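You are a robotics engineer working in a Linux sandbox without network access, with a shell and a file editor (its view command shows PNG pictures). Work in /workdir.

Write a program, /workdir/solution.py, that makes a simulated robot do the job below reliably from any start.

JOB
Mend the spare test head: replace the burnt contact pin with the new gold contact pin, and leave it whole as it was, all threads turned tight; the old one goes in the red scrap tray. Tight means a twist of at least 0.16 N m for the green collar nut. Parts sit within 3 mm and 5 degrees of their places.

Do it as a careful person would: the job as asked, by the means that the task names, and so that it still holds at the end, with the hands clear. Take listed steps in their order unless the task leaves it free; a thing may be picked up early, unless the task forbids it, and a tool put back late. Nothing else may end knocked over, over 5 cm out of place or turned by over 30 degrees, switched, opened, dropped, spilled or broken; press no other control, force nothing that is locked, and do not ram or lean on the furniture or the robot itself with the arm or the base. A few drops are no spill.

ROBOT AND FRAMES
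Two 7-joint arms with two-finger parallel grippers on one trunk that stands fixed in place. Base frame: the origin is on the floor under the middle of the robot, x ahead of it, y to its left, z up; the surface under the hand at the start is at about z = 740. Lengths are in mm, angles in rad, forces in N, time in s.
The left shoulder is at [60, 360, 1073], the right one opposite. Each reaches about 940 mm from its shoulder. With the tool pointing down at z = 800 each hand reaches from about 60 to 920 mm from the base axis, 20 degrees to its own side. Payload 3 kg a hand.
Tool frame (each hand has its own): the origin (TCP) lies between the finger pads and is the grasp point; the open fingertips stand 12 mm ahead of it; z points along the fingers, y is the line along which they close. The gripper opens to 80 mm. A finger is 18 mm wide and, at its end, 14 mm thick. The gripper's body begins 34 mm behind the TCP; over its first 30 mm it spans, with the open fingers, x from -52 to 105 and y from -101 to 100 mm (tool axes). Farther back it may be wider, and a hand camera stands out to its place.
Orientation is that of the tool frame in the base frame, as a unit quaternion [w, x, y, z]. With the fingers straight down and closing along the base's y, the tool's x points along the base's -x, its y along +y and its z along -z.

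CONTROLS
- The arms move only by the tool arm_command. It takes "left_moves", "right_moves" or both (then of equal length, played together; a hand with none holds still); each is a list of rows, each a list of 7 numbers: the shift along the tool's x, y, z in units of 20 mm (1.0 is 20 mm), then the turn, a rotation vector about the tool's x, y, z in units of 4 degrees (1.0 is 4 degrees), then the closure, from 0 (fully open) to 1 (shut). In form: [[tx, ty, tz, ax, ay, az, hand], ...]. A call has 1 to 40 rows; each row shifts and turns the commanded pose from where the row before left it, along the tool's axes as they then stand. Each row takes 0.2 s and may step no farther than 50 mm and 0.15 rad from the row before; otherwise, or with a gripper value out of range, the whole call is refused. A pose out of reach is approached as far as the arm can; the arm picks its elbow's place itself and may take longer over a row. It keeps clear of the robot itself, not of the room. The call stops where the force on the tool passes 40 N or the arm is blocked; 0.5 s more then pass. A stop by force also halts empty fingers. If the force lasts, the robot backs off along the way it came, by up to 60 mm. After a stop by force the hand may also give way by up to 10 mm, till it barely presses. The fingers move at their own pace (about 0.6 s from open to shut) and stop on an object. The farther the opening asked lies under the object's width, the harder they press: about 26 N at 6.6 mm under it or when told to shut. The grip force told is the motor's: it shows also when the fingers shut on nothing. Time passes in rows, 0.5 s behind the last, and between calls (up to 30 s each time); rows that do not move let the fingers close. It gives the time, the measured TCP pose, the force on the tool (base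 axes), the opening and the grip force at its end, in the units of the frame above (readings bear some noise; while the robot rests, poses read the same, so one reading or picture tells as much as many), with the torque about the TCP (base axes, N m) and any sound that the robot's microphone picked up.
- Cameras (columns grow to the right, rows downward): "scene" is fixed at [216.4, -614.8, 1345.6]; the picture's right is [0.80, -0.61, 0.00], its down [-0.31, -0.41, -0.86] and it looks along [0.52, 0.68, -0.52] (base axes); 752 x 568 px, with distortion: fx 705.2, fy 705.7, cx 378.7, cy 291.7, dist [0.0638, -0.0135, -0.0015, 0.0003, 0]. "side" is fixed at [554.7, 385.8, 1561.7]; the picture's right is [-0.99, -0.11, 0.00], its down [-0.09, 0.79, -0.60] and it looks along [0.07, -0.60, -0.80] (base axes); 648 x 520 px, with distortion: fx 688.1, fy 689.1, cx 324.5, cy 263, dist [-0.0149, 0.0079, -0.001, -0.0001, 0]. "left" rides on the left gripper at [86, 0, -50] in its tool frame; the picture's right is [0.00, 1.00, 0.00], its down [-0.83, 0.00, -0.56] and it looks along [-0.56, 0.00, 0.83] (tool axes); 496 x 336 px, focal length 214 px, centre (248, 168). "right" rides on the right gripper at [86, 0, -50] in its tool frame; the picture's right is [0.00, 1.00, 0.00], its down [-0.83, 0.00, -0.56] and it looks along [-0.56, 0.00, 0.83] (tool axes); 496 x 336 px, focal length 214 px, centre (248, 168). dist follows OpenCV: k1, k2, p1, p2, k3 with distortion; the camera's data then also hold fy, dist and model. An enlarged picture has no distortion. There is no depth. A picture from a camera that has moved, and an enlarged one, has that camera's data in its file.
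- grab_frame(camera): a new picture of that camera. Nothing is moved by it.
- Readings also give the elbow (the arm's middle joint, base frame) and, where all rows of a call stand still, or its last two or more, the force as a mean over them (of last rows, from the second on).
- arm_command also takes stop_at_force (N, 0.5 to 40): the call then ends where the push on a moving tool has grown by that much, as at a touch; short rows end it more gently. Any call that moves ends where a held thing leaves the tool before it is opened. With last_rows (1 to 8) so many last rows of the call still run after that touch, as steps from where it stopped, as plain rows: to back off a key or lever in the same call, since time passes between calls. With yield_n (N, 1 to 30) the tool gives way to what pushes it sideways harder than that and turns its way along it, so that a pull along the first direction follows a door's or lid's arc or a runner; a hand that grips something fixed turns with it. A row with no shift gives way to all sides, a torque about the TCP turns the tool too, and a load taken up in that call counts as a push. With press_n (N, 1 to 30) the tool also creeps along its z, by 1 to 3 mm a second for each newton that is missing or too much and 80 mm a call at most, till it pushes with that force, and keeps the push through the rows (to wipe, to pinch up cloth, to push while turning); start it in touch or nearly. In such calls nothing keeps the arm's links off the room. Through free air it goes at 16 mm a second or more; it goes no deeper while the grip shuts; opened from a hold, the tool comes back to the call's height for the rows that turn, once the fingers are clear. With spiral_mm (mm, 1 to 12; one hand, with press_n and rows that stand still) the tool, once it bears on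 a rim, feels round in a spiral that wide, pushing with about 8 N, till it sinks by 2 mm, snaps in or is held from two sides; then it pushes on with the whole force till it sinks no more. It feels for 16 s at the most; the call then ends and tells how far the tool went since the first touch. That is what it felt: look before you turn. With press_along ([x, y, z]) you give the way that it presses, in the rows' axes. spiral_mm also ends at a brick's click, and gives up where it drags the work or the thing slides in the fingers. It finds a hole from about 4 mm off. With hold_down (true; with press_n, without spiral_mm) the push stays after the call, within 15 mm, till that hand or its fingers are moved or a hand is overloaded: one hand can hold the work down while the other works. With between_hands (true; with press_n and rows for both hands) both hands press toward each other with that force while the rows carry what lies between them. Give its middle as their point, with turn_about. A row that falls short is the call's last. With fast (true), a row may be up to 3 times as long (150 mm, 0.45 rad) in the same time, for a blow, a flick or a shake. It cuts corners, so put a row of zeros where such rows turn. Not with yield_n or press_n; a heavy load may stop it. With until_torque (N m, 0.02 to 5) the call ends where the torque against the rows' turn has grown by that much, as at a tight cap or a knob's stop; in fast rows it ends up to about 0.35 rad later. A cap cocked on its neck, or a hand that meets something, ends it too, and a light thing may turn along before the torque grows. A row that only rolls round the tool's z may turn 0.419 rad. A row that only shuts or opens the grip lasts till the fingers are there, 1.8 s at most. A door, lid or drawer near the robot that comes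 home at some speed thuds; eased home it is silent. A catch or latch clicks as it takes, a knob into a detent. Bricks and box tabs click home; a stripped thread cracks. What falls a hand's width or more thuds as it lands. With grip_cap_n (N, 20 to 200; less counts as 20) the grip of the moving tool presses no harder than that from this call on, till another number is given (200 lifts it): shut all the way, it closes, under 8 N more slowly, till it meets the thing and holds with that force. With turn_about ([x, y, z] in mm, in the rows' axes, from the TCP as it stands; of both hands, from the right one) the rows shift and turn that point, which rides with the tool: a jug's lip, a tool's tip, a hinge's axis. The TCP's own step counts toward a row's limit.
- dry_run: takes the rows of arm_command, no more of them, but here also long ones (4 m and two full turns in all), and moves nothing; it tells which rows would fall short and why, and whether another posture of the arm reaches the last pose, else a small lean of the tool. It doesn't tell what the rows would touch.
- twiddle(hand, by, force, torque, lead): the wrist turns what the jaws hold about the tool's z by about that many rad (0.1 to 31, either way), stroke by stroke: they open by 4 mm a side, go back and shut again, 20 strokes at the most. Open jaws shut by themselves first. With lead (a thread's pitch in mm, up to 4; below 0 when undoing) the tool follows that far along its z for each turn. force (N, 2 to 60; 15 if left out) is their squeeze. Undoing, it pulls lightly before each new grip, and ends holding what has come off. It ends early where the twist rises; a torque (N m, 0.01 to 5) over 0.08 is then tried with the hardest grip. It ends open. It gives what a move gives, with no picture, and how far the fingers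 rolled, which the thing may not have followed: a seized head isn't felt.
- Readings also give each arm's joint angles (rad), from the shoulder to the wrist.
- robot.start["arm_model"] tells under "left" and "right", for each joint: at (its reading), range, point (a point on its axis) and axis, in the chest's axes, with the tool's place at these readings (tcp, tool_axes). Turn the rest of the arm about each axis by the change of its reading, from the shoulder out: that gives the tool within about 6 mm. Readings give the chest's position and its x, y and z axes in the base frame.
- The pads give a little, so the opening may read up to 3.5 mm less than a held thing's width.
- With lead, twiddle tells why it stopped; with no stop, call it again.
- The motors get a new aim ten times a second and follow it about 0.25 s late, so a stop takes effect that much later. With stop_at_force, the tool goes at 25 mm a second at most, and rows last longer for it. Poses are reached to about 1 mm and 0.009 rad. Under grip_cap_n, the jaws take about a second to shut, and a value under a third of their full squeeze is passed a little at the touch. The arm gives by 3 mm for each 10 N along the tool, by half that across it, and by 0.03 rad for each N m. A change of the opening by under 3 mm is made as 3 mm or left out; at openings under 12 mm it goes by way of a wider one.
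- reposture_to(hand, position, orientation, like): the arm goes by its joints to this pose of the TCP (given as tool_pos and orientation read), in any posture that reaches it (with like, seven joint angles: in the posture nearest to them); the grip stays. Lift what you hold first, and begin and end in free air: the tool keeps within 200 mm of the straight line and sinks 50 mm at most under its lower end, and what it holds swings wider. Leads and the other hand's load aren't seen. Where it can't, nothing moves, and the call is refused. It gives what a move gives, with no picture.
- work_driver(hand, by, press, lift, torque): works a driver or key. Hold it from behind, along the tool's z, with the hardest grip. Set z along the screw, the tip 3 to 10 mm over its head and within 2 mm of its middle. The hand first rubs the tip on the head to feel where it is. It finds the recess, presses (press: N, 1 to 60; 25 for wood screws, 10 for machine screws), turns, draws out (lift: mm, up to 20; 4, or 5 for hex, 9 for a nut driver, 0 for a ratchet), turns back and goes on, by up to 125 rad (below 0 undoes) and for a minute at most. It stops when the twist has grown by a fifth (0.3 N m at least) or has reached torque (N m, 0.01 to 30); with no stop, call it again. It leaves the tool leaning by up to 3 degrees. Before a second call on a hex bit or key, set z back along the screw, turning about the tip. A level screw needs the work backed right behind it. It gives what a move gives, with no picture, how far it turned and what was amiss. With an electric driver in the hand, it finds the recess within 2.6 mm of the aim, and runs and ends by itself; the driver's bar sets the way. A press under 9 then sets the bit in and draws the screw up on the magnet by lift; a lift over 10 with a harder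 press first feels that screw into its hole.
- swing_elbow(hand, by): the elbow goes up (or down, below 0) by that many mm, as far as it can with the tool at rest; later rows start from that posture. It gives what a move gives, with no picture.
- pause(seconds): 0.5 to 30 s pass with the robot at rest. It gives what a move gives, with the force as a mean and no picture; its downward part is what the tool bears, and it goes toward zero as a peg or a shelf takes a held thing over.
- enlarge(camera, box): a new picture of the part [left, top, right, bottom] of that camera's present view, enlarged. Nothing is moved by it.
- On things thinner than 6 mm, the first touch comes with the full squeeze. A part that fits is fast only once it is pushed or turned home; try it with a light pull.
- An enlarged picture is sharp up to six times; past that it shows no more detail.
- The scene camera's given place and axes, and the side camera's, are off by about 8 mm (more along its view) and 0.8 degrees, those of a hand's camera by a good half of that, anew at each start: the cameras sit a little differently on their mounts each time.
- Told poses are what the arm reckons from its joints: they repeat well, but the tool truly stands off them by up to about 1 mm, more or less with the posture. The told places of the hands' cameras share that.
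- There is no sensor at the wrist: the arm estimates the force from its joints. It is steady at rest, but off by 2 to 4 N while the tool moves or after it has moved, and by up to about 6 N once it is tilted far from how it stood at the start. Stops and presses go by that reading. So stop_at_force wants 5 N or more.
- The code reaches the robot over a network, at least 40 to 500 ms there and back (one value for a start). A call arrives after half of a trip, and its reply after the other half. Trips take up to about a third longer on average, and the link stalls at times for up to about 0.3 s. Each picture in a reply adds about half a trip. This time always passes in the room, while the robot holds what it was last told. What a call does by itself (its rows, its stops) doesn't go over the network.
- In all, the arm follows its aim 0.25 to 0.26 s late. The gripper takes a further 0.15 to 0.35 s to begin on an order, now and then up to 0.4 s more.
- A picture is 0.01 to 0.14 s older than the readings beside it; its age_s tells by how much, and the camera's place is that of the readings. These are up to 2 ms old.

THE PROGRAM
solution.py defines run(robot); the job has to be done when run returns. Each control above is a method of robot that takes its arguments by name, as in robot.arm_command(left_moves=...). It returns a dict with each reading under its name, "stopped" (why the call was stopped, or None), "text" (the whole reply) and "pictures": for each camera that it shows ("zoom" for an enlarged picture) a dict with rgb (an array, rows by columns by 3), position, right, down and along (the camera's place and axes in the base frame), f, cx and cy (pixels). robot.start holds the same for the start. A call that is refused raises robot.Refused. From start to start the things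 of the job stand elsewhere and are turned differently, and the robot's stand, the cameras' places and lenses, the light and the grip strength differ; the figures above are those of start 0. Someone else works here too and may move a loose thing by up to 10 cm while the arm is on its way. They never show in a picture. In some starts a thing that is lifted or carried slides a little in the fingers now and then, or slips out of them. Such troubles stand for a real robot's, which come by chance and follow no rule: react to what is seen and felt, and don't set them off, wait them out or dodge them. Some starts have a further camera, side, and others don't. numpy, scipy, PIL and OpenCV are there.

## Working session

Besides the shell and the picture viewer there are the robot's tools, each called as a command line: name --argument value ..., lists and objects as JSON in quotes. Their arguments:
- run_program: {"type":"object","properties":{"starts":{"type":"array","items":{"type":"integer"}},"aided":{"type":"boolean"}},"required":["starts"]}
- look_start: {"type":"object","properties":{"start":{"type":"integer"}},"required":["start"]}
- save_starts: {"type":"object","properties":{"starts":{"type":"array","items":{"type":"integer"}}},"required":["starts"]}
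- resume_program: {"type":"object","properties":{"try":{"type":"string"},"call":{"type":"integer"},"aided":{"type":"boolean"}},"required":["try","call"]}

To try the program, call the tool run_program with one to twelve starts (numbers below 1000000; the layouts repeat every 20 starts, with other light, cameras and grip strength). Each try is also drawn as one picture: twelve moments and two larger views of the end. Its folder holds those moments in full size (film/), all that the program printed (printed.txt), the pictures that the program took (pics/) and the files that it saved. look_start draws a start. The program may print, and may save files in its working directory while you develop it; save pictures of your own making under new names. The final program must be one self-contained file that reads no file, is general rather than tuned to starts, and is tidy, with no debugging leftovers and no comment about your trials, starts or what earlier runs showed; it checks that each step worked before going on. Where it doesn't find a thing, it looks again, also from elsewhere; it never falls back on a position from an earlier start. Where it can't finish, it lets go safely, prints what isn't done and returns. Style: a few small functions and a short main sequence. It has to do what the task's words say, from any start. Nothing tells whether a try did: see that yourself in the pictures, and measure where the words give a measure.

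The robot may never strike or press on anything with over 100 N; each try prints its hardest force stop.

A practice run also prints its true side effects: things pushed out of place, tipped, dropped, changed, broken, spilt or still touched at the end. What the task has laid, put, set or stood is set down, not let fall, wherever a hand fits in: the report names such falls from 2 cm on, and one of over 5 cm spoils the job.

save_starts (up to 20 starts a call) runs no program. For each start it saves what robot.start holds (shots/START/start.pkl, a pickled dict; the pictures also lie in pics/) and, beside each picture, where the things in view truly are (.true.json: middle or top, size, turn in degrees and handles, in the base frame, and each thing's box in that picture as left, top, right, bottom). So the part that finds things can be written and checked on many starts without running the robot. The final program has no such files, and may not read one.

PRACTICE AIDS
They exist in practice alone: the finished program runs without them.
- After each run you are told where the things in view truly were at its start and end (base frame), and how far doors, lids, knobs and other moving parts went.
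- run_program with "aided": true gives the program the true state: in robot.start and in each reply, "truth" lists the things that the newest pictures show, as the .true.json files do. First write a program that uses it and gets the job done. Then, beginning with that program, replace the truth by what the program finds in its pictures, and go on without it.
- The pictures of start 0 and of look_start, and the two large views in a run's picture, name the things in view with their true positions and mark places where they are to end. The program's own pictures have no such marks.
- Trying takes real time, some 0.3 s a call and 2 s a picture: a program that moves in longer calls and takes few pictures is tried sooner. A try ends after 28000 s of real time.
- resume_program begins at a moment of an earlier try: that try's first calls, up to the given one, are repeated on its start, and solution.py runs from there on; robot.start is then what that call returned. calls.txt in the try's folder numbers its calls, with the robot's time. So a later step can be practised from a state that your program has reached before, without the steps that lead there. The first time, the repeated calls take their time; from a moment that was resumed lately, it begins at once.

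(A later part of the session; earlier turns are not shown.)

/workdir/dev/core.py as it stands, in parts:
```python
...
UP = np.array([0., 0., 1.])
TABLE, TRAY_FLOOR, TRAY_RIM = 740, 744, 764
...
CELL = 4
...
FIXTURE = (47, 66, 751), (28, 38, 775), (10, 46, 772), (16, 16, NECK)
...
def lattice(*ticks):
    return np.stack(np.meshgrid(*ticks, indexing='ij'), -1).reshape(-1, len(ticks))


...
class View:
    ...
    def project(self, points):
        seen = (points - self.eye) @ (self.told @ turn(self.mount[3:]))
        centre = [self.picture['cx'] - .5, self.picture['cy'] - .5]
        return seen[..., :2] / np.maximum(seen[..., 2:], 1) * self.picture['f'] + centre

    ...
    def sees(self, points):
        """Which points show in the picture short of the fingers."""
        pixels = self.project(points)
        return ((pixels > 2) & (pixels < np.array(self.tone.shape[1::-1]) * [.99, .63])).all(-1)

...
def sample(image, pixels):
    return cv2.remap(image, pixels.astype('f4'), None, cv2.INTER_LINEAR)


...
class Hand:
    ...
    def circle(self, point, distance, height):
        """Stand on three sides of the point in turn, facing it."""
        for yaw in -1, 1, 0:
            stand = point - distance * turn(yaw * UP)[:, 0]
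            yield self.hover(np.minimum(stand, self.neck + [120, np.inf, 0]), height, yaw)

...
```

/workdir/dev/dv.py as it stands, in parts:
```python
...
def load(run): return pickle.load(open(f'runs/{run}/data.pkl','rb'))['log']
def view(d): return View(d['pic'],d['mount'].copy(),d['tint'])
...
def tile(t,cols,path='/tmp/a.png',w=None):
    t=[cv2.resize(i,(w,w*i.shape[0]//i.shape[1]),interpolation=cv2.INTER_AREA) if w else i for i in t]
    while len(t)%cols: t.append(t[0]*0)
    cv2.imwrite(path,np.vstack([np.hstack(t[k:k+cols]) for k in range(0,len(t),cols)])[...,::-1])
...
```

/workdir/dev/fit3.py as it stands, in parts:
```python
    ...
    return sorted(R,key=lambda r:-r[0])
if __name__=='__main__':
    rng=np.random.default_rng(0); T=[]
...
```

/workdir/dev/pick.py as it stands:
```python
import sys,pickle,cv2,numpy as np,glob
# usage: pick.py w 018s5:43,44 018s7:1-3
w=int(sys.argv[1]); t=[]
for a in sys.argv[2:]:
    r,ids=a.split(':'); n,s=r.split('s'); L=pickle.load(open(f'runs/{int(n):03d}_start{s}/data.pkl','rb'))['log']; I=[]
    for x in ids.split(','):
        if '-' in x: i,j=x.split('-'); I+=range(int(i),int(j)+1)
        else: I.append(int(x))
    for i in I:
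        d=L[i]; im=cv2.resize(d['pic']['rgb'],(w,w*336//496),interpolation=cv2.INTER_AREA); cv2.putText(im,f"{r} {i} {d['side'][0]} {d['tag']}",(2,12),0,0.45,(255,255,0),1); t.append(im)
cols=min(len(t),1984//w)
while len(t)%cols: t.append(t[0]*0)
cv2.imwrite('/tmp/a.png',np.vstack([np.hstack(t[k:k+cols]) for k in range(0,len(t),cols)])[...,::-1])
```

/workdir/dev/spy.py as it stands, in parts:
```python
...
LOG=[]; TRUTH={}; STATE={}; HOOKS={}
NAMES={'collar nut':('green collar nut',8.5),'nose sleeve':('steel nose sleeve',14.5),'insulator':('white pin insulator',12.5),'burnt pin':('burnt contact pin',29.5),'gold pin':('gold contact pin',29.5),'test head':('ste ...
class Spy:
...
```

```bash
cd /workdir; for s in 17 18 19; do echo == $s; grep -v "dry right\|dry left\|confirm.*True\|inspect\|calibrate\|find_head" runs/023_start$s/printed.txt | cut -c1-200; done
```

```text
== 17
  78.9 #23 changes gold pin: [ 14. 185.] [ -2. 165.]*10 [ 34. 201.] [-254. -247.] [-282. -247.]
  90.3 #26 scan gold pin: [564. 176. 750.] cpu 11 -> 0.23 mid [550.6 158.4 763. ] tilt 33.0 | err [ 12.6   0.4 -12. ] true tilt 0 0.14/143 0.13/111 0.08/138
 113.0 #29 scan gold pin: [548. 156. 750.] cpu 12 -> 0.76 mid [538.4 159.4 775.1] tilt 0.0 | err [0.4 1.4 0.1] true tilt 0 0.24/137 0.17/180 0.09/140
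 113.0 #29 seek gold pin: mid [538.4 159.4 775.1] tilt 0.0 | err [0.4 1.4 0.1] true tilt 0
 132.0 #31 plan collar nut: right grasp [550.3  -8.8 813.5] [0. 0.] touch 0 spot [448. -24. 740.] n 1 lee 10 dry 1
      twiddle -31 t 215.4 [550.2, -10.6, 816.5] w 60.5 rolled  -17.104 strokes: 6
      twiddle -31 t 234.1 [549.6, -9.9, 822.5] w 39.4 rolled  -3.142 strokes: 2 stopped: it has come off its thread and is still held
 240.1 #32 pick collar nut: w 39.5 hold [-0.1 -0.4  0.8]
  DROP collar nut at [-78.8 -12.  853.9] [-41.8 -41.2]
Trying again: the collar nut slipped out of the fingers.
 268.2 #35 changes collar nut: [-158.   65.]*3 [22. -3.] [-18.  17.] [-166.   41.]*23 [10. 21.]
 283.4 #38 scan collar nut: [392.  56. 750.] cpu 13 -> 0.79 mid [389.5  55.4 748.5] tilt 180.0 | err [-0.5  1.4 -0.5] true tilt 180 0.65/0 0.42/40 0.39/31
 283.4 #38 seek collar nut: mid [389.5  55.4 748.5] tilt 180.0 | err [-0.5  1.4 -0.5] true tilt 180
 306.1 #41 plan nose sleeve: right grasp [550.1  -8.3 819.5] [0. 0.] touch 0 spot [448. -24. 740.] n 1 lee 10 dry 3
 322.5 #42 pick nose sleeve: w 25.0 hold [ 0.3 -0.  -0.9]
  DROP nose sleeve at [-71.8 -11.3 844.4] [-25.6 -26.8]
Trying again: the nose sleeve slipped out of the fingers.
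 343.7 #45 changes nose sleeve: [18. 13.] [-10.  21.] [-142.   77.] [-90.   5.]*8 [-150.   45.]
 355.2 #48 scan nose sleeve: [568.   4. 785.] cpu 47 -> 0.26 mid [551.3  -7.1 788.1] tilt 180.0 | err [90.3  4.9 33.1] true tilt 0 0.22/9 0.16/136 0.13/63
 396.5 #51 scan nose sleeve: [540.  12. 785.] cpu 32 -> 0.27 mid [550.4  -6.8 787.5] tilt 180.0 | err [89.4  5.2 32.5] true tilt 0 0.22/70 0.18/116 0.11/67
 441.8 #54 scan nose sleeve: [408.  68. 750.] cpu 17 -> 0.05 mid [392.6  67.2 755.3] tilt 63.3 | err [-68.4  79.2   0.3] true tilt 0 0.02/91 0.01/92 0.01/106
 474.5 #57 scan nose sleeve: [460.  -4. 750.] cpu 14 -> 0.74 mid [461.2 -11.2 754.1] tilt 0.0 | err [ 0.2  0.8 -0.9] true tilt 0 0.37/180 0.24/90 0.20/87
 474.5 #57 seek nose sleeve: mid [461.2 -11.2 754.1] tilt 0.0 | err [ 0.2  0.8 -0.9] true tilt 0
 492.6 #60 plan insulator: right grasp [550.   -8.3 818. ] [0. 0.] touch 0 spot [448. -84. 740.] n 1 lee 10 dry 5
 509.1 #61 pick insulator: w 18.6 hold [-0.2 -0.5 -0.5]
 531.2 #62 lower insulator: [448.5 -83.5 756. ] tool [-0.  -0.2]
 536.3 #66 plan burnt pin: right grasp [549.8  -8.9 818. ] [ 0. 30.] touch 0 spot [ 559.2 -227.6  744. ] n 4 lee 10 dry 7
 553.7 #67 pick burnt pin: w 11.2 hold [-0.6  0.1 -0.4]
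      ** truth burnt contact pin [558.0, -228.0, 764.0] -> [562.0, -229.0, 750.0] tilt 90
 575.9 #68 lower burnt pin: [ 559.4 -227.3  749.9] tool [ -0.4 -24.8]
 585.3 #72 plan gold pin: left grasp [538.6 158.9 775.6] [-0.  0.] touch 0 spot [549.7  -8.5 788.3] n 1 lee 10 dry 9
 601.9 #73 pick gold pin: w 11.2 hold [ 0.4 -0.1 -0.2]
  DROP gold pin at [ -5.2  66.1 814. ] [-51.1  37.6]
Trying again: the gold pin slipped out of the fingers.
 623.3 #76 changes gold pin: [-2. 81.]*1 [-22.  97.]*26 [18. 65.]*25 [-218. -151.] [-226. -199.]
 634.7 #79 scan gold pin: [548.  72. 750.] cpu 10 -> 0.68 mid [547.9  73.2 747.9] tilt 80.6 | err [-0.1  2.2 -0.1] true tilt 81 0.33/80 0.32/91 0.16/81
 634.7 #79 seek gold pin: mid [547.9  73.2 747.9] tilt 80.6 | err [-0.1  2.2 -0.1] true tilt 81
 647.3 #80 plan gold pin: left NONE spot [549.7  -8.5 788.3] n 1 lee 10 dry 10
 647.3 #80 plan gold pin: left grasp [548.3  72.9 755.4] [ 79.8 -15. ] touch 5 spot [392. -40. 740.] n 4 lee 10 dry 11
Trying again: the fingers did not get around the gold pin.
 671.2 #83 plan gold pin: left NONE spot [549.7  -8.5 788.3] n 1 lee 10 dry 11
 671.2 #83 plan gold pin: left grasp [548.6  72.4 755.4] [-100.2   15. ] touch 5 spot [392. -40. 740.] n 4 lee 10 dry 12
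Trying again: the fingers did not get around the gold pin.
 696.6 #86 plan gold pin: left grasp [548.7  72.6 755.4] [-70.2  15. ] touch 7 spot [392. -36. 740.] n 4 lee 10 dry 13
Trying again: the fingers did not get around the gold pin.
 720.1 #89 plan gold pin: left grasp [548.8  72.5 753.4] [49.8  0. ] touch 10 spot [396. -40. 740.] n 4 lee 10 dry 14
Trying again: the fingers did not get around the gold pin.
 740.3 #92 plan gold pin: left NONE spot [549.7  -8.5 788.3] n 1 lee 10 dry 14
 740.3 #92 plan gold pin: left grasp [548.5  72.4 756.3] [ 79.8 -30. ] touch 5 spot [392. -40. 740.] n 4 lee 10 dry 15
 759.6 #93 pick gold pin: w 11.1 hold [-4.5  0.1  9.8]
 781.1 #93 lower gold pin: [392.6 -40.3 745.9] tool [ -0.  -12.3]
 791.9 #96 changes gold pin: [-146.  -31.]*11 [-174.  -31.]*17 [ -10. -211.] [-122.  -23.] [  58. -179.]
 808.2 #99 scan gold pin: [404. -40. 750.] cpu 9 -> 0.76 mid [392.8 -39.2 744.9] tilt 90.6 | err [-0.2  0.8 -1.1] true tilt 90 0.37/80 0.34/90 0.32/83
 808.2 #99 seek gold pin: mid [392.8 -39.2 744.9] tilt 90.6 | err [-0.2  0.8 -1.1] true tilt 90
 819.5 #100 plan gold pin: right grasp [392.3 -39.2 755.8] [178.8 -45. ] touch 0 spot [550.   -8.9 788.3] n 1 lee 10 dry 17
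 839.8 #101 pick gold pin: w 11.1 hold [-8.2  0.4  8.1]
 862.5 #102 lower gold pin: [550.4  -9.  818. ] tool [ 0.1 45.2]
 866.4 #105 confirm insulator: False [0.0] mid [448.  -83.8 752.5] tilt 0.0 | err [ 0.   1.2 -0.5] true tilt 0
 871.5 #108 changes insulator: [46.  1.] [22. -7.] [70.  9.] [10. 21.] [378. 101.]
 876.8 #111 scan insulator: [596.  -8. 761.] cpu 15 -> 0.26 mid [582.5   2.3 746.9] tilt 92.4 | err [134.5  87.3  -6.1] true tilt 0 0.20/55 0.20/85 0.18/111
 896.3 #114 scan insulator: [572. -16. 785.] cpu 29 -> 0.21 mid [558.5  -7.8 762.6] tilt 114.6 | err [110.5  77.2   9.6] true tilt 0 0.19/57 0.17/94 0.15/64
 929.9 #117 scan insulator: [620.   0. 750.] cpu 10 -> 0.23 mid [601.6   6.  753.2] tilt 95.6 | err [153.6  91.    0.2] true tilt 0 0.19/94 0.14/22 0.09/116
 944.8 #120 scan insulator: [560.  12. 785.] cpu 19 -> 0.36 mid [548.3  18.9 782.2] tilt 89.3 | err [100.3 103.9  29.2] true tilt 0 0.28/91 0.17/79 0.13/99
 979.1 #123 scan insulator: [928.  92. 750.] cpu 11 -> 0.11 mid [937.4  87.9 764.6] tilt 90.2 | err [489.4 172.9  11.6] true tilt 0 0.11/48 0.11/129 0.05/90
 979.1 #123 seek insulator: mid [548.3  18.9 782.2] tilt 89.3 | err [100.3 103.9  29.2] true tilt 0
 995.2 #124 plan insulator: right NONE spot [550.   -8.9 802. ] n 1 lee 10 dry 18
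 995.2 #124 plan insulator: right NONE spot [ 452. -156.  740.] n 4 lee 10 dry 36
 995.2 #124 plan insulator: right NONE spot [550.   -8.9 802. ] n 1 lee 45 dry 54
 995.2 #124 plan insulator: right NONE spot [ 452. -156.  740.] n 4 lee 45 dry 90
Stopped: the insulator is out of reach. Not done: fit the insulator, fit the nose sleeve, tighten the collar nut.
== 18
  65.9 #23 changes gold pin: [-261. -240.] [-113.   36.]*15 [-97.  56.]*18 [-285. -232.] [-109.   80.]*29
  78.6 #26 scan gold pin: [ 340. -100.  750.] cpu 12 -> 0.00 mid [ 338.  -103.   774.1] tilt 46.8 | err [-149.  -294.    -0.9] true tilt 0 0.00/168 0.00/24 0.00/100
 100.1 #29 scan gold pin: [488. 176. 750.] cpu 12 -> 0.77 mid [487.8 191.3 775.2] tilt 0.0 | err [0.8 0.3 0.2] true tilt 0 0.30/180 0.30/180 0.26/24
 100.1 #29 seek gold pin: mid [487.8 191.3 775.2] tilt 0.0 | err [0.8 0.3 0.2] true tilt 0
 114.2 #31 plan collar nut: right grasp [600.9 140.2 813.5] [0. 0.] touch 0 spot [496. 100. 740.] n 1 lee 10 dry 1
      twiddle -31 t 196.0 [599.9, 140.1, 819.0] w 60.5 rolled  -17.104 strokes: 6
      twiddle -31 t 214.3 [599.7, 140.6, 825.0] w 39.2 rolled  -2.967 strokes: 2 stopped: it has come off its thread and is still held
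 219.1 #32 pick collar nut: w 39.4 hold [0.4 0.1 0. ]
 243.3 #33 lower collar nut: [496.2  99.2 755.5] tool [-30.2   0.2]
 246.7 #37 plan nose sleeve: right grasp [600.7 141.1 819.5] [0. 0.] touch 0 spot [516.  16. 740.] n 1 lee 10 dry 3
 259.8 #38 pick nose sleeve: w 24.8 hold [-0.  -0.  -0.1]
  DROP nose sleeve at [-47.1 -69.6 799.6] [62.7 28.3]
Trying again: the nose sleeve slipped out of the fingers.
 282.1 #41 changes nose sleeve: [-125.  -32.] [-93. -60.] [-81. -36.] [-117. -140.]*10 [-105.  -16.]
 291.4 #44 scan nose sleeve: [476. 108. 750.] cpu 14 -> 0.06 mid [483.1 107.5 755.1] tilt 129.7 | err [-10.9 110.5   1.1] true tilt 95 0.05/131 0.04/115 0.03/45
 313.5 #47 scan nose sleeve: [508.  80. 750.] cpu 18 -> 0.08 mid [525.5  93.4 771.2] tilt 123.5 | err [31.5 96.4 17.2] true tilt 95 0.05/121 0.04/54 0.04/58
 340.3 #50 scan nose sleeve: [520. 104. 750.] cpu 14 -> 0.24 mid [525.6 119.8 774.8] tilt 119.9 | err [ 31.6 122.8  20.8] true tilt 95 0.24/118 0.07/45 0.03/135
 363.3 #53 scan nose sleeve: [484.   0. 750.] cpu 17 -> 0.58 mid [495.2  -2.4 753.3] tilt 94.4 | err [ 1.2  0.6 -0.7] true tilt 95 0.28/132 0.26/79 0.23/8
 363.3 #53 seek nose sleeve: mid [495.2  -2.4 753.3] tilt 94.4 | err [ 1.2  0.6 -0.7] true tilt 95
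 384.2 #56 plan insulator: right grasp [601.  140.8 818. ] [0. 0.] touch 0 spot [420. 128. 740.] n 1 lee 10 dry 5
 397.6 #57 pick insulator: w 18.5 hold [-0.4  0.4 -0.2]
Trying again: the insulator stopped 20 mm short.
 427.4 #60 lower insulator: [420.1 128.1 756. ] tool [-0.  -1.4]
 431.2 #64 plan burnt pin: right grasp [600.4 140.5 818. ] [ 0. 30.] touch 0 spot [612. -78. 744.] n 4 lee 10 dry 8
 445.3 #65 pick burnt pin: w 11.0 hold [-0.8  0.2  0.8]
      ** truth burnt contact pin [611.0, -79.0, 764.0] -> [614.0, -79.0, 750.0] tilt 90
 465.1 #66 lower burnt pin: [612.4 -78.2 749.9] tool [  0.2 -24.5]
 473.1 #70 plan gold pin: left grasp [488.3 191.2 775.7] [-0.  0.] touch 0 spot [600.8 140.3 788.3] n 1 lee 10 dry 10
 486.9 #71 pick gold pin: w 11.2 hold [-0.2 -0.4  0.2]
  DROP gold pin at [-50.7  23.7 817.5] [-0.  -0.1]
Trying again: the gold pin slipped out of the fingers.
 504.3 #74 changes gold pin: [-49.  24.]*3 [  -9. -216.] [-93. -60.] [-97. -20.] [23. -4.]
 519.8 #77 scan gold pin: [552. 164. 750.] cpu 17 -> 0.76 mid [549.8 164.3 769.5] tilt 0.0 | err [0.8 0.3 0.5] true tilt 0 0.27/180 0.19/36 -0.02/139
 519.8 #77 seek gold pin: mid [549.8 164.3 769.5] tilt 0.0 | err [0.8 0.3 0.5] true tilt 0
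 538.1 #78 plan gold pin: right grasp [549.8 164.3 770. ] [0. 0.] touch 0 spot [600.5 140.4 788.3] n 1 lee 10 dry 12
 550.9 #79 pick gold pin: w 11.2 hold [-1.2 -0.3 -0.4]
 566.0 #80 lower gold pin: [600.6 140.5 818. ] tool [-0.1  0.1]
 569.7 #84 plan insulator: right grasp [419.  129.9 756. ] [0. 0.] touch 0 spot [600.5 140.4 802. ] n 1 lee 10 dry 14
 583.0 #85 pick insulator: w 17.8 hold [ 0.1 -0.8 -0.9]
 605.6 #86 lower insulator: [601.  140.5 818. ] tool [-0.2  0.3]
 609.3 #90 plan nose sleeve: right grasp [498.3  -1.9 756.7] [ 11. -30.] touch 0 spot [600.5 140.4 802. ] n 1 lee 10 dry 16
 623.5 #91 pick nose sleeve: w 24.3 hold [-2.  -0.1  2.5]
  DROP nose sleeve at [-49.7 -69.4 836.4] [ 36.7 -28.7]
Trying again: the nose sleeve slipped out of the fingers.
 642.8 #94 changes nose sleeve: [  -9. -216.] [23. -0.] [-113.  -20.] [-161. -136.]*8 [-93. -60.]
 652.0 #97 scan nose sleeve: [592. -76. 750.] cpu 13 -> 0.04 mid [607.1 -67.7 765.2] tilt 100.8 | err [168.1 -63.7  11.2] true tilt 180 0.03/98 0.02/60 0.01/170
 673.5 #100 scan nose sleeve: [624. 140. 785.] cpu 36 -> 0.20 mid [609.1 140.5 781.2] tilt 151.5 | err [170.1 144.5  27.2] true tilt 180 0.15/132 0.10/65 0.10/108
 712.5 #103 scan nose sleeve: [488. 120. 750.] cpu 14 -> 0.06 mid [484.7 107.4 753.6] tilt 124.6 | err [ 45.7 111.4  -0.4] true tilt 180 0.05/61 0.05/96 0.04/56
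 734.6 #106 scan nose sleeve: [440.   4. 750.] cpu 13 -> 0.56 mid [440.2  -3.  754. ] tilt 180.0 | err [ 1.2  1.  -0. ] true tilt 180 0.42/0 0.37/162 0.32/135
 734.6 #106 seek nose sleeve: mid [440.2  -3.  754. ] tilt 180.0 | err [ 1.2  1.  -0. ] true tilt 180
 748.5 #107 plan nose sleeve: right grasp [440.2  -3.  756.3] [-30. -45.] touch 0 spot [424. 132. 740.] n 2 lee 10 dry 18
 762.9 #108 pick nose sleeve: w 27.4 hold [-3.8  0.8  4. ]
      ** truth steel nose sleeve [424.0, 127.0, 756.0] -> [427.0, 122.0, 754.0] tilt 95
 782.6 #109 lower nose sleeve: [424.2 132.3 754.4] tool [89.7 29.1]
 786.0 #110 confirm nose sleeve: False [0.07] mid [424.2 129.3 754.4] tilt 90.0 | err [-2.8  7.3  0.4] true tilt 95
 795.3 #113 changes nose sleeve: [-169.  -12.]*8 [ 19. -12.] [-97. -20.] [  -9. -216.] [-177.  -36.]*18
 804.5 #116 scan nose sleeve: [432. 128. 750.] cpu 15 -> 0.62 mid [427.4 122.1 753.4] tilt 95.0 | err [ 0.4  0.1 -0.6] true tilt 95 0.36/126 0.35/83 0.31/62
 804.5 #116 seek nose sleeve: mid [427.4 122.1 753.4] tilt 95.0 | err [ 0.4  0.1 -0.6] true tilt 95
 821.1 #117 plan nose sleeve: right grasp [427.4 125.1 756.6] [ 90.5 -30. ] touch 5 spot [600.5 140.4 802. ] n 1 lee 10 dry 20
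 836.4 #118 pick nose sleeve: w 24.1 hold [-2.  -0.2  3.4]
      stop 871.6 from [599.2 136.2 831.1] of 3 [598.7, 135.1, 819.5] F [-0.8, -1.1, 9.5] w 24.1 None 
 878.1 #119 lower nose sleeve: [601.4 138.6 819.5] tool [60.5 65.3]
 883.7 #123 plan collar nut: right grasp [496.1  99.1 755.5] [0. 0.] touch 0 spot [600.5 140.4 799. ] n 1 lee 10 dry 22
 897.3 #124 pick collar nut: w 39.4 hold [-0.1  0.1  0.3]
 918.8 #125 lower collar nut: [600.7 140.4 814.5] tool [0.  0.2]
      twiddle 25 t 998.0 [599.7, 140.4, 813.9] w 60.5 rolled  17.104 strokes: 6
      twiddle 25 t 1023.1 [600.2, 140.4, 813.8] w 59.9 rolled  1.85 strokes: 3 stopped: the twist at the wrist rose to the torque asked for
1028.5 #129 tighten collar nut: 
The test head is mended.
== 19
  74.8 #23 changes gold pin: [ 33. 211.] [ 17. 191.]*9 [ 53. 231.] [ 17. 267.] [  1. 239.]
  86.0 #26 scan gold pin: [684. 200. 750.] cpu 12 -> 0.11 mid [676.3 189.6 761.2] tilt 52.8 | err [ 17.3   6.6 -13.8] true tilt 0 0.08/67 0.05/129 0.04/125
 108.5 #29 scan gold pin: [668. 180. 750.] cpu 13 -> 0.69 mid [659.7 183.3 774.9] tilt 0.0 | err [ 0.7  0.3 -0.1] true tilt 0 0.19/180 0.10/136 0.04/139
 108.5 #29 seek gold pin: mid [659.7 183.3 774.9] tilt 0.0 | err [ 0.7  0.3 -0.1] true tilt 0
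 128.6 #31 plan collar nut: right grasp [650.2 -10.9 813.5] [0. 0.] touch 0 spot [548. -24. 740.] n 1 lee 10 dry 1
      twiddle -31 t 210.9 [650.0, -9.9, 817.4] w 60.5 rolled  -16.93 strokes: 6
      twiddle -31 t 229.1 [649.3, -10.2, 823.5] w 39.2 rolled  -3.142 strokes: 2 stopped: it has come off its thread and is still held
 234.8 #32 pick collar nut: w 39.4 hold [ 0.   0.1 -0.3]
 260.8 #33 lower collar nut: [548.9 -22.9 755.5] tool [-0.1  0. ]
 264.7 #37 plan nose sleeve: right grasp [649.9  -9.7 819.5] [0. 0.] touch 0 spot [ 552. -104.  740.] n 1 lee 10 dry 3
 280.0 #38 pick nose sleeve: w 24.8 hold [-0.6  0.4  0.4]
 301.5 #39 lower nose sleeve: [ 552.3 -104.6  757.5] tool [0.1 0.1]
 305.7 #43 plan insulator: right grasp [649.7 -11.1 818. ] [0. 0.] touch 0 spot [544.  56. 740.] n 1 lee 10 dry 5
 321.5 #44 pick insulator: w 18.5 hold [ 0.1  0.4 -0.2]
  DROP insulator at [-52.3  31.4 840.3] [ 23. -22.]
Trying again: the insulator slipped out of the fingers.
 342.7 #47 changes insulator: [-226.  163.] [-102.   11.]*29 [22.  7.] [-102.   39.]*1 [-234.  187.]
 357.2 #50 scan insulator: [424. 152. 750.] cpu 12 -> 0.00 mid [406.3 133.9 745.8] tilt 26.2 | err [-142.7  104.9   -3.2] true tilt 90 0.00/26 0.00/26 0.00/26
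 383.9 #53 scan insulator: [548.   0. 750.] cpu 9 -> 0.19 mid [544.7  17.6 757.1] tilt 131.2 | err [ -4.3 -11.4   8.1] true tilt 90 0.18/103 0.17/96 0.14/77
 404.0 #56 scan insulator: [672.  -4. 785.] cpu 31 -> 0.16 mid [658.7 -16.7 782.4] tilt 114.8 | err [109.7 -45.7  33.4] true tilt 90 0.15/66 0.11/110 0.10/57
 444.7 #59 scan insulator: [548.  28. 750.] cpu 11 -> 0.76 mid [549.2  27.7 749.3] tilt 90.3 | err [ 0.2 -1.3  0.3] true tilt 90 0.72/90 0.40/130 0.37/47
 444.7 #59 seek insulator: mid [549.2  27.7 749.3] tilt 90.3 | err [ 0.2 -1.3  0.3] true tilt 90
 459.6 #62 plan burnt pin: right grasp [650.3 -10.8 818. ] [ 0. 30.] touch 0 spot [ 659.4 -231.4  744. ] n 4 lee 10 dry 7
 476.5 #63 pick burnt pin: w 11.2 hold [0.  0.2 0.6]
      ** truth burnt contact pin [659.0, -231.0, 764.0] -> [663.0, -229.0, 750.0] tilt 90
 498.0 #64 lower burnt pin: [ 660.1 -231.5  749.9] tool [  0.1 -24.2]
 507.2 #68 plan gold pin: left grasp [660.2 182.9 775.4] [-0.  0.] touch 0 spot [650.5 -10.6 788.3] n 1 lee 10 dry 9
 523.1 #69 pick gold pin: w 11.2 hold [-0.4 -0.   0. ]
  DROP gold pin at [  0.5  24.9 844.7] [-0.  -0.2]
Trying again: the gold pin slipped out of the fingers.
 544.5 #72 changes gold pin: [ 5. 23.]*6 [45. 31.] [21. 63.] [21. -5.] [ 37. -25.]
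 560.6 #75 scan gold pin: [656.  12. 785.] cpu 21 -> 0.73 mid [650.8  13.6 805.4] tilt 0.0 | err [-0.2 -1.4  0.4] true tilt 0 0.24/169 0.22/61 0.08/40
 560.6 #75 seek gold pin: mid [650.8  13.6 805.4] tilt 0.0 | err [-0.2 -1.4  0.4] true tilt 0
 582.2 #76 plan gold pin: right grasp [650.8  13.6 805.9] [90. 15.] touch 0 spot [650.1 -10.9 788.3] n 1 lee 10 dry 11
 599.2 #77 pick gold pin: w 11.0 hold [-0.4 -0.4 -0.1]
 617.3 #78 lower gold pin: [650.3 -11.  818. ] tool [ 0.2 15.6]
 622.1 #82 plan insulator: right grasp [551.8  25.5 755.7] [-44.3 -15. ] touch 4 spot [650.1 -10.9 802. ] n 1 lee 10 dry 13
 638.7 #83 pick insulator: w 18.4 hold [-1.4 -0.2  6.6]
  DROP insulator at [-87.6  32.8 799.9] [-12.5  33.7]
Trying again: the insulator slipped out of the fingers.
 659.8 #86 changes insulator: [22. -5.] [-102.   39.]*2 [-110.  -33.] [  6. -25.] [ 30. 207.]
 670.6 #89 scan insulator: [672. -16. 785.] cpu 30 -> 0.16 mid [657.9 -16.6 784.8] tilt 65.8 | err [110.9 -46.6  35.8] true tilt 90 0.14/113 0.11/68 0.11/111
 711.3 #92 scan insulator: [548.  28. 750.] cpu 7 -> 0.71 mid [546.7  29.6 749.5] tilt 90.6 | err [-0.3 -0.4  0.5] true tilt 90 0.67/91 0.33/130 0.32/111
 711.3 #92 seek insulator: mid [546.7  29.6 749.5] tilt 90.6 | err [-0.3 -0.4  0.5] true tilt 90
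 725.9 #93 plan insulator: left NONE spot [650.5 -10.6 802. ] n 1 lee 10 dry 14
 725.9 #93 plan insulator: left grasp [543.4  30.5 753.9] [-44.6   0. ] touch 0 spot [484. -72. 740.] n 4 lee 10 dry 15
 742.4 #94 pick insulator: w 17.8 hold [-0.   0.1  4.8]
 761.1 #94 lower insulator: [484.4 -71.8 749.5] tool [ 0.1 -1. ]
 771.4 #97 changes insulator: [-159.  -65.]*4 [21.  7.] [ 1. 23.] [-95. -33.] [  9. -21.]
 786.9 #100 scan insulator: [492. -76. 750.] cpu 9 -> 0.74 mid [488.1 -76.  749. ] tilt 90.4 | err [ 0.1 -1.   0. ] true tilt 90 0.68/91 0.41/73 0.30/120
 786.9 #100 seek insulator: mid [488.1 -76.  749. ] tilt 90.4 | err [ 0.1 -1.   0. ] true tilt 90
 797.0 #101 plan insulator: right grasp [484.6 -76.  756.3] [180.8 -45. ] touch 0 spot [650.1 -10.9 802. ] n 1 lee 10 dry 17
 816.9 #102 pick insulator: w 18.4 hold [-5.1 -0.1  4.7]
 844.9 #103 lower insulator: [650.  -11.3 818. ] tool [-0.1 42.8]
 850.2 #107 plan nose sleeve: right grasp [ 552.3 -104.3  757.5] [0. 0.] touch 0 spot [650.1 -10.9 802. ] n 1 lee 10 dry 19
      ** truth steel nose sleeve [552.0, -104.0, 755.0] -> [500.0, -144.0, 755.0] tilt 0
      ** truth steel nose sleeve [500.0, -144.0, 755.0] -> [492.0, -150.0, 755.0] tilt 0
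 855.2 #108 confirm nose sleeve: False [0.0] mid [ 552.3 -104.3  754.5] tilt 0.0 | err [60.3 45.7 -0.5] true tilt 0
Trying again: the nose sleeve has moved.
 869.5 #111 changes nose sleeve: [22. -5.] [-110.  -33.] [-154. -137.]*4 [-234.  111.] [ -10. -217.]
 880.4 #114 scan nose sleeve: [672. -16. 785.] cpu 47 -> 0.23 mid [658.5  -8.5 781.4] tilt 152.8 | err [166.5 141.5  26.4] true tilt 0 0.13/97 0.12/120 0.10/71
 921.1 #117 scan nose sleeve: [540. -44. 750.] cpu 15 -> 0.05 mid [550.6 -27.7 774.7] tilt 135.0 | err [ 58.6 122.3  19.7] true tilt 0 0.05/136 0.05/51 0.04/49
 946.8 #120 scan nose sleeve: [ 496. -148.  750.] cpu 16 -> 0.72 mid [ 492.5 -151.   754.5] tilt 0.0 | err [ 0.5 -1.  -0.5] true tilt 0 0.36/180 0.22/87 0.20/85
 946.8 #120 seek nose sleeve: mid [ 492.5 -151.   754.5] tilt 0.0 | err [ 0.5 -1.  -0.5] true tilt 0
 964.3 #121 plan nose sleeve: right grasp [ 492.5 -151.   757.5] [-30.   0.] touch 0 spot [650.1 -10.9 802. ] n 1 lee 10 dry 20
 980.3 #122 pick nose sleeve: w 24.8 hold [ 0.6 -0.4 -0.3]
1005.9 #123 lower nose sleeve: [650.3 -11.6 819.5] tool [-0.2 -0. ]
1010.4 #127 plan collar nut: right grasp [547.4 -24.9 755.5] [0. 0.] touch 0 spot [650.1 -10.9 799. ] n 1 lee 10 dry 22
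1027.0 #128 pick collar nut: w 39.4 hold [-0.3 -0.2  0.2]
  DROP collar nut at [-36.3  -5.  868.2] [ 74.9 -43.3]
Trying again: the collar nut slipped out of the fingers.
      ** truth green collar nut [-534.0, -278.0, 20.0] -> [-1505.0, -168.0, 20.0] tilt 90
      ** truth green collar nut [-1505.0, -168.0, 20.0] -> [-2845.0, -10.0, 20.0] tilt 90
      ** truth green collar nut [-2845.0, -10.0, 20.0] -> [-2904.0, -3.0, 20.0] tilt 90
      ** truth green collar nut [-2904.0, -3.0, 20.0] -> [-3077.0, 19.0, 19.0] tilt 90
1050.3 #131 changes collar nut: [26.  3.] [ 10. -21.] [ 2. 23.] [ -10. -217.] [ 42. -17.]
Stopped: ON THE FLOOR. Not done: tighten the collar nut.
```

```bash
cd /workdir && python - <<'E'
import sys; sys.path.insert(0,'dev')
from dv import *
L=load('023_start17')
for i in list(range(76,92))+list(range(99,112)): d=L[i]; print(i,d['side'],d['tag'],d['pose'][:3],np.degrees(d['pose'][3:]),d['axes'][:,1])
E
grep -n "" runs/023_start17/calls.txt | sed -n 255,345p | cut -c1-170; python dev/pick.py 496 23s17:76-81,84,87,90,101-107
```

```text
76 left scan:gold pin [493.7 156.1 950.9] [-57.39   0.06] [ 0.84  0.54 -0.  ]
77 left scan:gold pin [495.2 -12.8 948.9] [57.49  0.16] [-0.84  0.54  0.  ]
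78 left scan:gold pin [448.1  72.1 950. ] [0.   0.23] [-0.  1.  0.]
79 left  [518.4  73.4 903.9] [-0.11  0.  ] [ 0.  1. -0.]
80 left confirm:gold pin [548.6  72.1 805.1] [ 79.73 -15.23] [-0.98  0.18 -0.01]
81 left confirm:gold pin [517.8  72.1 905.3] [-0.11 -0.  ] [0. 1. 0.]
82 left  [517.8  72.1 905.3] [-0.11 -0.  ] [0. 1. 0.]
83 left confirm:gold pin [548.5  72.7 804.8] [-100.42   14.78] [ 0.98 -0.18 -0.  ]
84 left confirm:gold pin [517.9  71.5 905.6] [ 0.11 -0.34] [-0.  1.  0.]
85 left  [517.9  71.5 905.6] [ 0.11 -0.34] [-0.  1.  0.]
86 left confirm:gold pin [548.4  72.9 804.2] [-70.29  14.69] [0.94 0.34 0.  ]
87 left confirm:gold pin [518.7  71.9 905.6] [-0.11 -0.  ] [0.   1.   0.01]
88 left  [518.7  71.9 905.6] [-0.11 -0.  ] [0.   1.   0.01]
89 left confirm:gold pin [549.2  72.5 803.3] [49.8  -0.15] [-0.76  0.65 -0.  ]
90 left confirm:gold pin [518.8  73.1 905.1] [-0.11 -0.23] [ 0.    1.   -0.01]
91 left  [518.8  73.1 905.1] [-0.11 -0.23] [ 0.    1.   -0.01]
99 right  [362.3 -39.6 905.6] [ 0.   -0.23] [0. 1. 0.]
100 right confirm:gold pin [392.6 -39.  805.6] [178.75 -45.18] [-0.02 -1.   -0.  ]
101 right inspect:gold pin [537.9  -9.4 845.2] [ 0.12 45.64] [-0.    1.   -0.01]
102 right confirm:gold pin [531.4 -10.3 913.7] [ 0.2  28.38] [-0.    1.    0.01]
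103 right  [531.4 -10.3 913.7] [ 0.2  28.38] [-0.    1.    0.01]
104 right confirm:insulator [521.2 -17.8 912.1] [ 0.1  26.24] [-0.    1.    0.01]
105 right changes:insulator [521.1 -17.5 912.1] [ 0.1  26.24] [-0.    1.    0.01]
106 right changes:insulator [516.8 -23.7 918. ] [ 2.62 25.53] [-0.05  1.   -0.01]
107 right changes:insulator [514.2 -23.8 918.8] [ 2.62 25.42] [-0.05  1.   -0.01]
108 right scan:insulator [513.5 -23.2 918.2] [ 2.16 25.07] [-0.04  1.    0.  ]
109 right scan:insulator [513.3 -24.3 918.8] [ 2.96 25.42] [-0.05  1.   -0.01]
110 right scan:insulator [512.7 -24.1 919.3] [ 2.9  25.31] [-0.05  1.   -0.  ]
111 right scan:insulator [511.5 -23.5 918.7] [ 2.05 25.07] [-0.04  1.    0.  ]
255:255 724.6 s arm_command
256:256 726.7 s arm_command
257:257 727.1 s enlarge
258:258 729.3 s arm_command
259:259 733.5 s arm_command
260:260 737.8 s arm_command
261:261 740.3 s arm_command
262:262 740.7 s enlarge
263:263 741.3 s grab_frame
264:264 742.3 s dry_run
265:265 745.8 s arm_command
266:266 748.1 s arm_command
267:267 748.5 s enlarge
268:268 750.6 s arm_command
269:269 755.1 s arm_command
270:270 757.6 s arm_command
271:271 759.6 s arm_command
272:272 760.1 s dry_run
273:273 766.4 s arm_command
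274:274 767.7 s arm_command
275:275 771.4 s arm_command
276:276 775.2 s arm_command
277:277 776.5 s arm_command
278:278 781.1 s arm_command
279:279 783.9 s arm_command
280:280 784.2 s grab_frame
281:281 788.6 s arm_command
282:282 789.0 s grab_frame
283:283 791.9 s arm_command
284:284 792.3 s grab_frame
285:285 796.3 s arm_command
286:286 800.2 s arm_command
287:287 800.6 s enlarge
288:288 804.9 s arm_command
289:289 805.3 s enlarge
290:290 808.2 s arm_command
291:291 808.6 s enlarge
292:292 819.5 s arm_command
293:293 819.9 s grab_frame
294:294 820.6 s dry_run
295:295 826.4 s arm_command
296:296 828.8 s arm_command
297:297 829.2 s enlarge
298:298 831.3 s arm_command
299:299 835.8 s arm_command
300:300 838.4 s arm_command
301:301 839.8 s arm_command
302:302 840.2 s dry_run
303:303 847.9 s arm_command
304:304 848.3 s enlarge
305:305 849.9 s arm_command
306:306 851.6 s arm_command
307:307 854.1 s arm_command
308:308 857.3 s arm_command
309:309 858.8 s arm_command
310:310 862.5 s arm_command
311:311 864.0 s arm_command
312:312 864.4 s enlarge
313:313 865.0 s grab_frame
314:314 866.4 s arm_command
315:315 866.8 s enlarge
316:316 868.1 s arm_command
317:317 868.4 s grab_frame
318:318 869.8 s arm_command
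319:319 870.2 s grab_frame
320:320 871.5 s arm_command
321:321 871.9 s grab_frame
322:322 873.4 s arm_command
323:323 873.8 s enlarge
324:324 875.1 s arm_command
325:325 875.5 s enlarge
326:326 876.8 s arm_command
327:327 877.1 s enlarge
328:328 892.9 s arm_command
329:329 893.3 s enlarge
330:330 894.6 s arm_command
331:331 895.0 s enlarge
332:332 896.3 s arm_command
333:333 896.7 s enlarge
334:334 926.5 s arm_command
335:335 926.9 s enlarge
336:336 928.2 s arm_command
337:337 928.6 s enlarge
338:338 929.9 s arm_command
339:339 930.3 s enlarge
340:340 941.5 s arm_command
341:341 941.8 s enlarge
342:342 943.1 s arm_command
343:343 943.5 s enlarge
344:344 944.8 s arm_command
345:345 945.2 s enlarge
```

View /tmp/a.png

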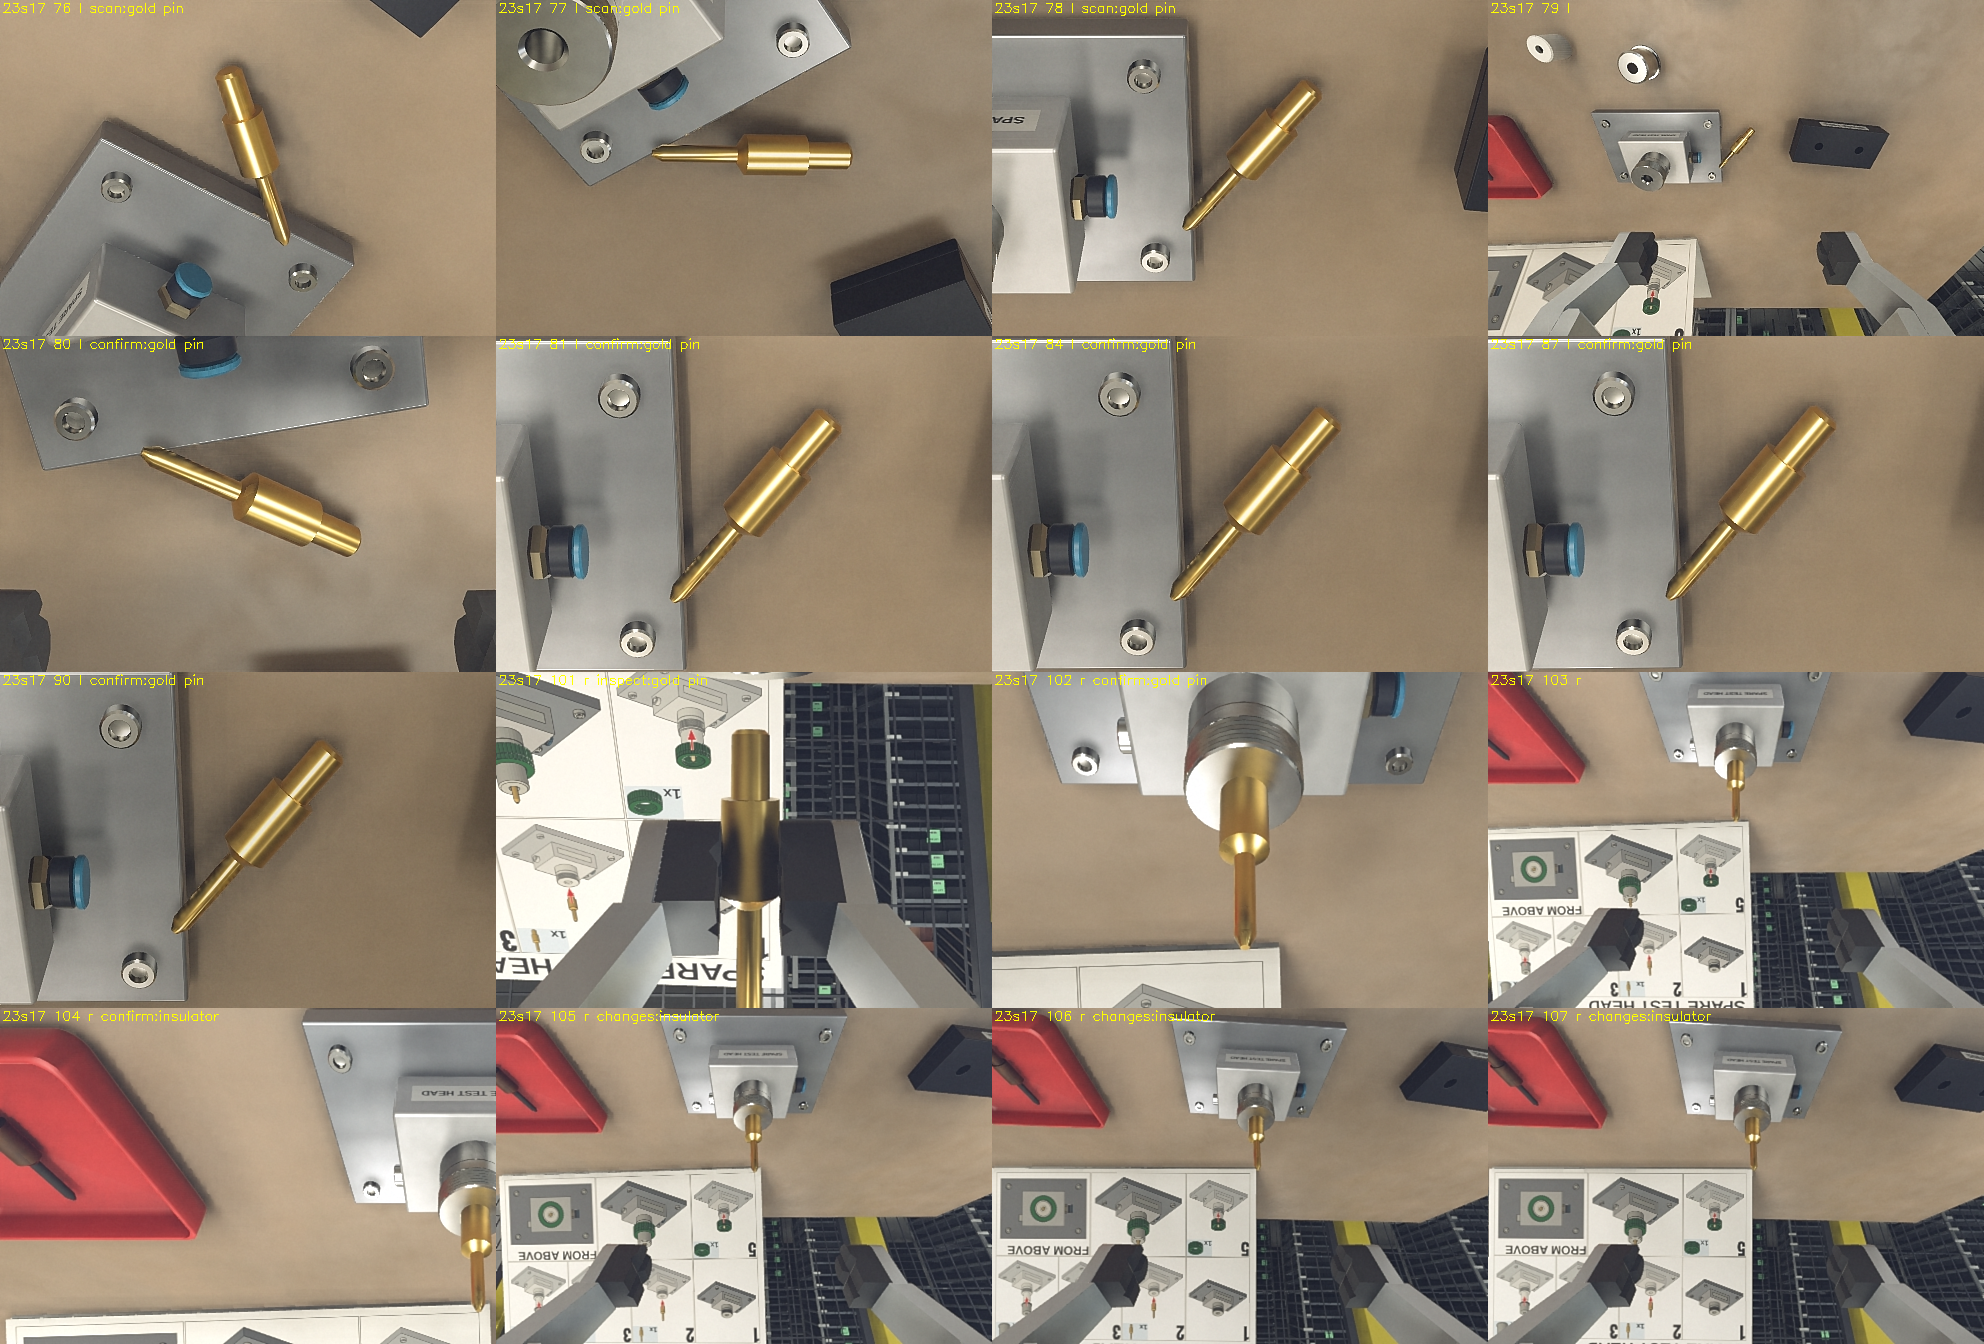

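```bash
cd /workdir && cat > dev/chg.py <<'E'
import sys,glob; sys.path.insert(0,'dev')
from dv import *
NAMES={'collar nut':'green collar nut','nose sleeve':'steel nose sleeve','insulator':'white pin insulator','burnt pin':'burnt contact pin','gold pin':'gold contact pin'}
def events(pattern):
    for f in sorted(glob.glob(f'runs/{pattern}/data.pkl')):
        L=pickle.load(open(f,'rb'))['log']; ref={}
        for i,d in enumerate(L):
            if d['tag'].startswith('calibrate') and d['pic']['f']<300 and (i+1==len(L) or not(L[i+1]['tag'].startswith('calibrate') and L[i+1]['pic']['f']<300)): ref[d['side']]=L[i-2:i+1]
            if 'changes' in d:
                c=d['changes']; T={}
                for x in L[:i+4]:
                    for t in x['truth'] or []:
                        if 'centre' in t: T[t['name']]=t
                t=T.get(NAMES[c['part']])
                if t and t['centre'][2]>700 and abs(d['pose'][4])<.1: yield dict(name=f.split('/')[1]+':%d'%i,old=ref[d['side']],new=L[i-2:i+1],neck=d['neck'],true=np.array(t['centre'],float),tilt=t['tilt'],**c)
cells=lattice(np.arange(100,1200,CELL),np.arange(-700,700,CELL),[0]).reshape(1100//CELL,-1,3)
def floor(neck):
    reach=abs(cells-neck)[...,:2]; return np.max([np.where((reach<b[:2]).all(2),b[2],TABLE) for b in FIXTURE],axis=0)
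if __name__=='__main__':
    E=list(events(sys.argv[1])); pickle.dump(E,open('dev/events.pkl','wb')); T=[]
    for k,e in enumerate(E):
        print(k,e['name'],e['part'],e['tilt'])
        P=cells+(floor(e['neck'])+10)[...,None]*UP; D=[]
        for o,n in zip(e['old'],e['new']):
            o,n=view(o),view(n); D.append(n.sees(P)*(.08+abs(sample(n.tone,n.project(P))-sample(o.tone,o.project(P))).max(2)))
        im=(np.dstack(D)/.5*255).clip(0,255).astype('u1'); i,j=((e['neck'][:2]-[100,-700])/CELL).astype(int)
        im=cv2.resize(im,None,fx=3,fy=3,interpolation=cv2.INTER_NEAREST); q=((e['true'][:2]-[100,-700])/CELL*3+1).astype(int)
        cv2.circle(im,(int(q[1]),int(q[0])),20,(255,255,0),1)
        im=im[(i-75)*3:(i+40)*3,(j-82)*3:(j+83)*3].copy(); cv2.putText(im,f"{k} {e['part']}",(2,12),0,.45,(255,255,0),1); T.append(im)
    tile(T[:16],4)
E
python dev/chg.py '023*'
```

```text
0 023_start17:22 gold pin 0
1 023_start17:34 collar nut 180
2 023_start17:44 nose sleeve 0
3 023_start17:75 gold pin 81
4 023_start17:95 gold pin 90
5 023_start18:22 gold pin 0
6 023_start18:40 nose sleeve 95
7 023_start18:73 gold pin 0
8 023_start18:93 nose sleeve 180
9 023_start18:112 nose sleeve 95
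10 023_start19:22 gold pin 0
11 023_start19:46 insulator 90
12 023_start19:71 gold pin 0
13 023_start19:85 insulator 90
14 023_start19:96 insulator 90
15 023_start19:110 nose sleeve 0
```

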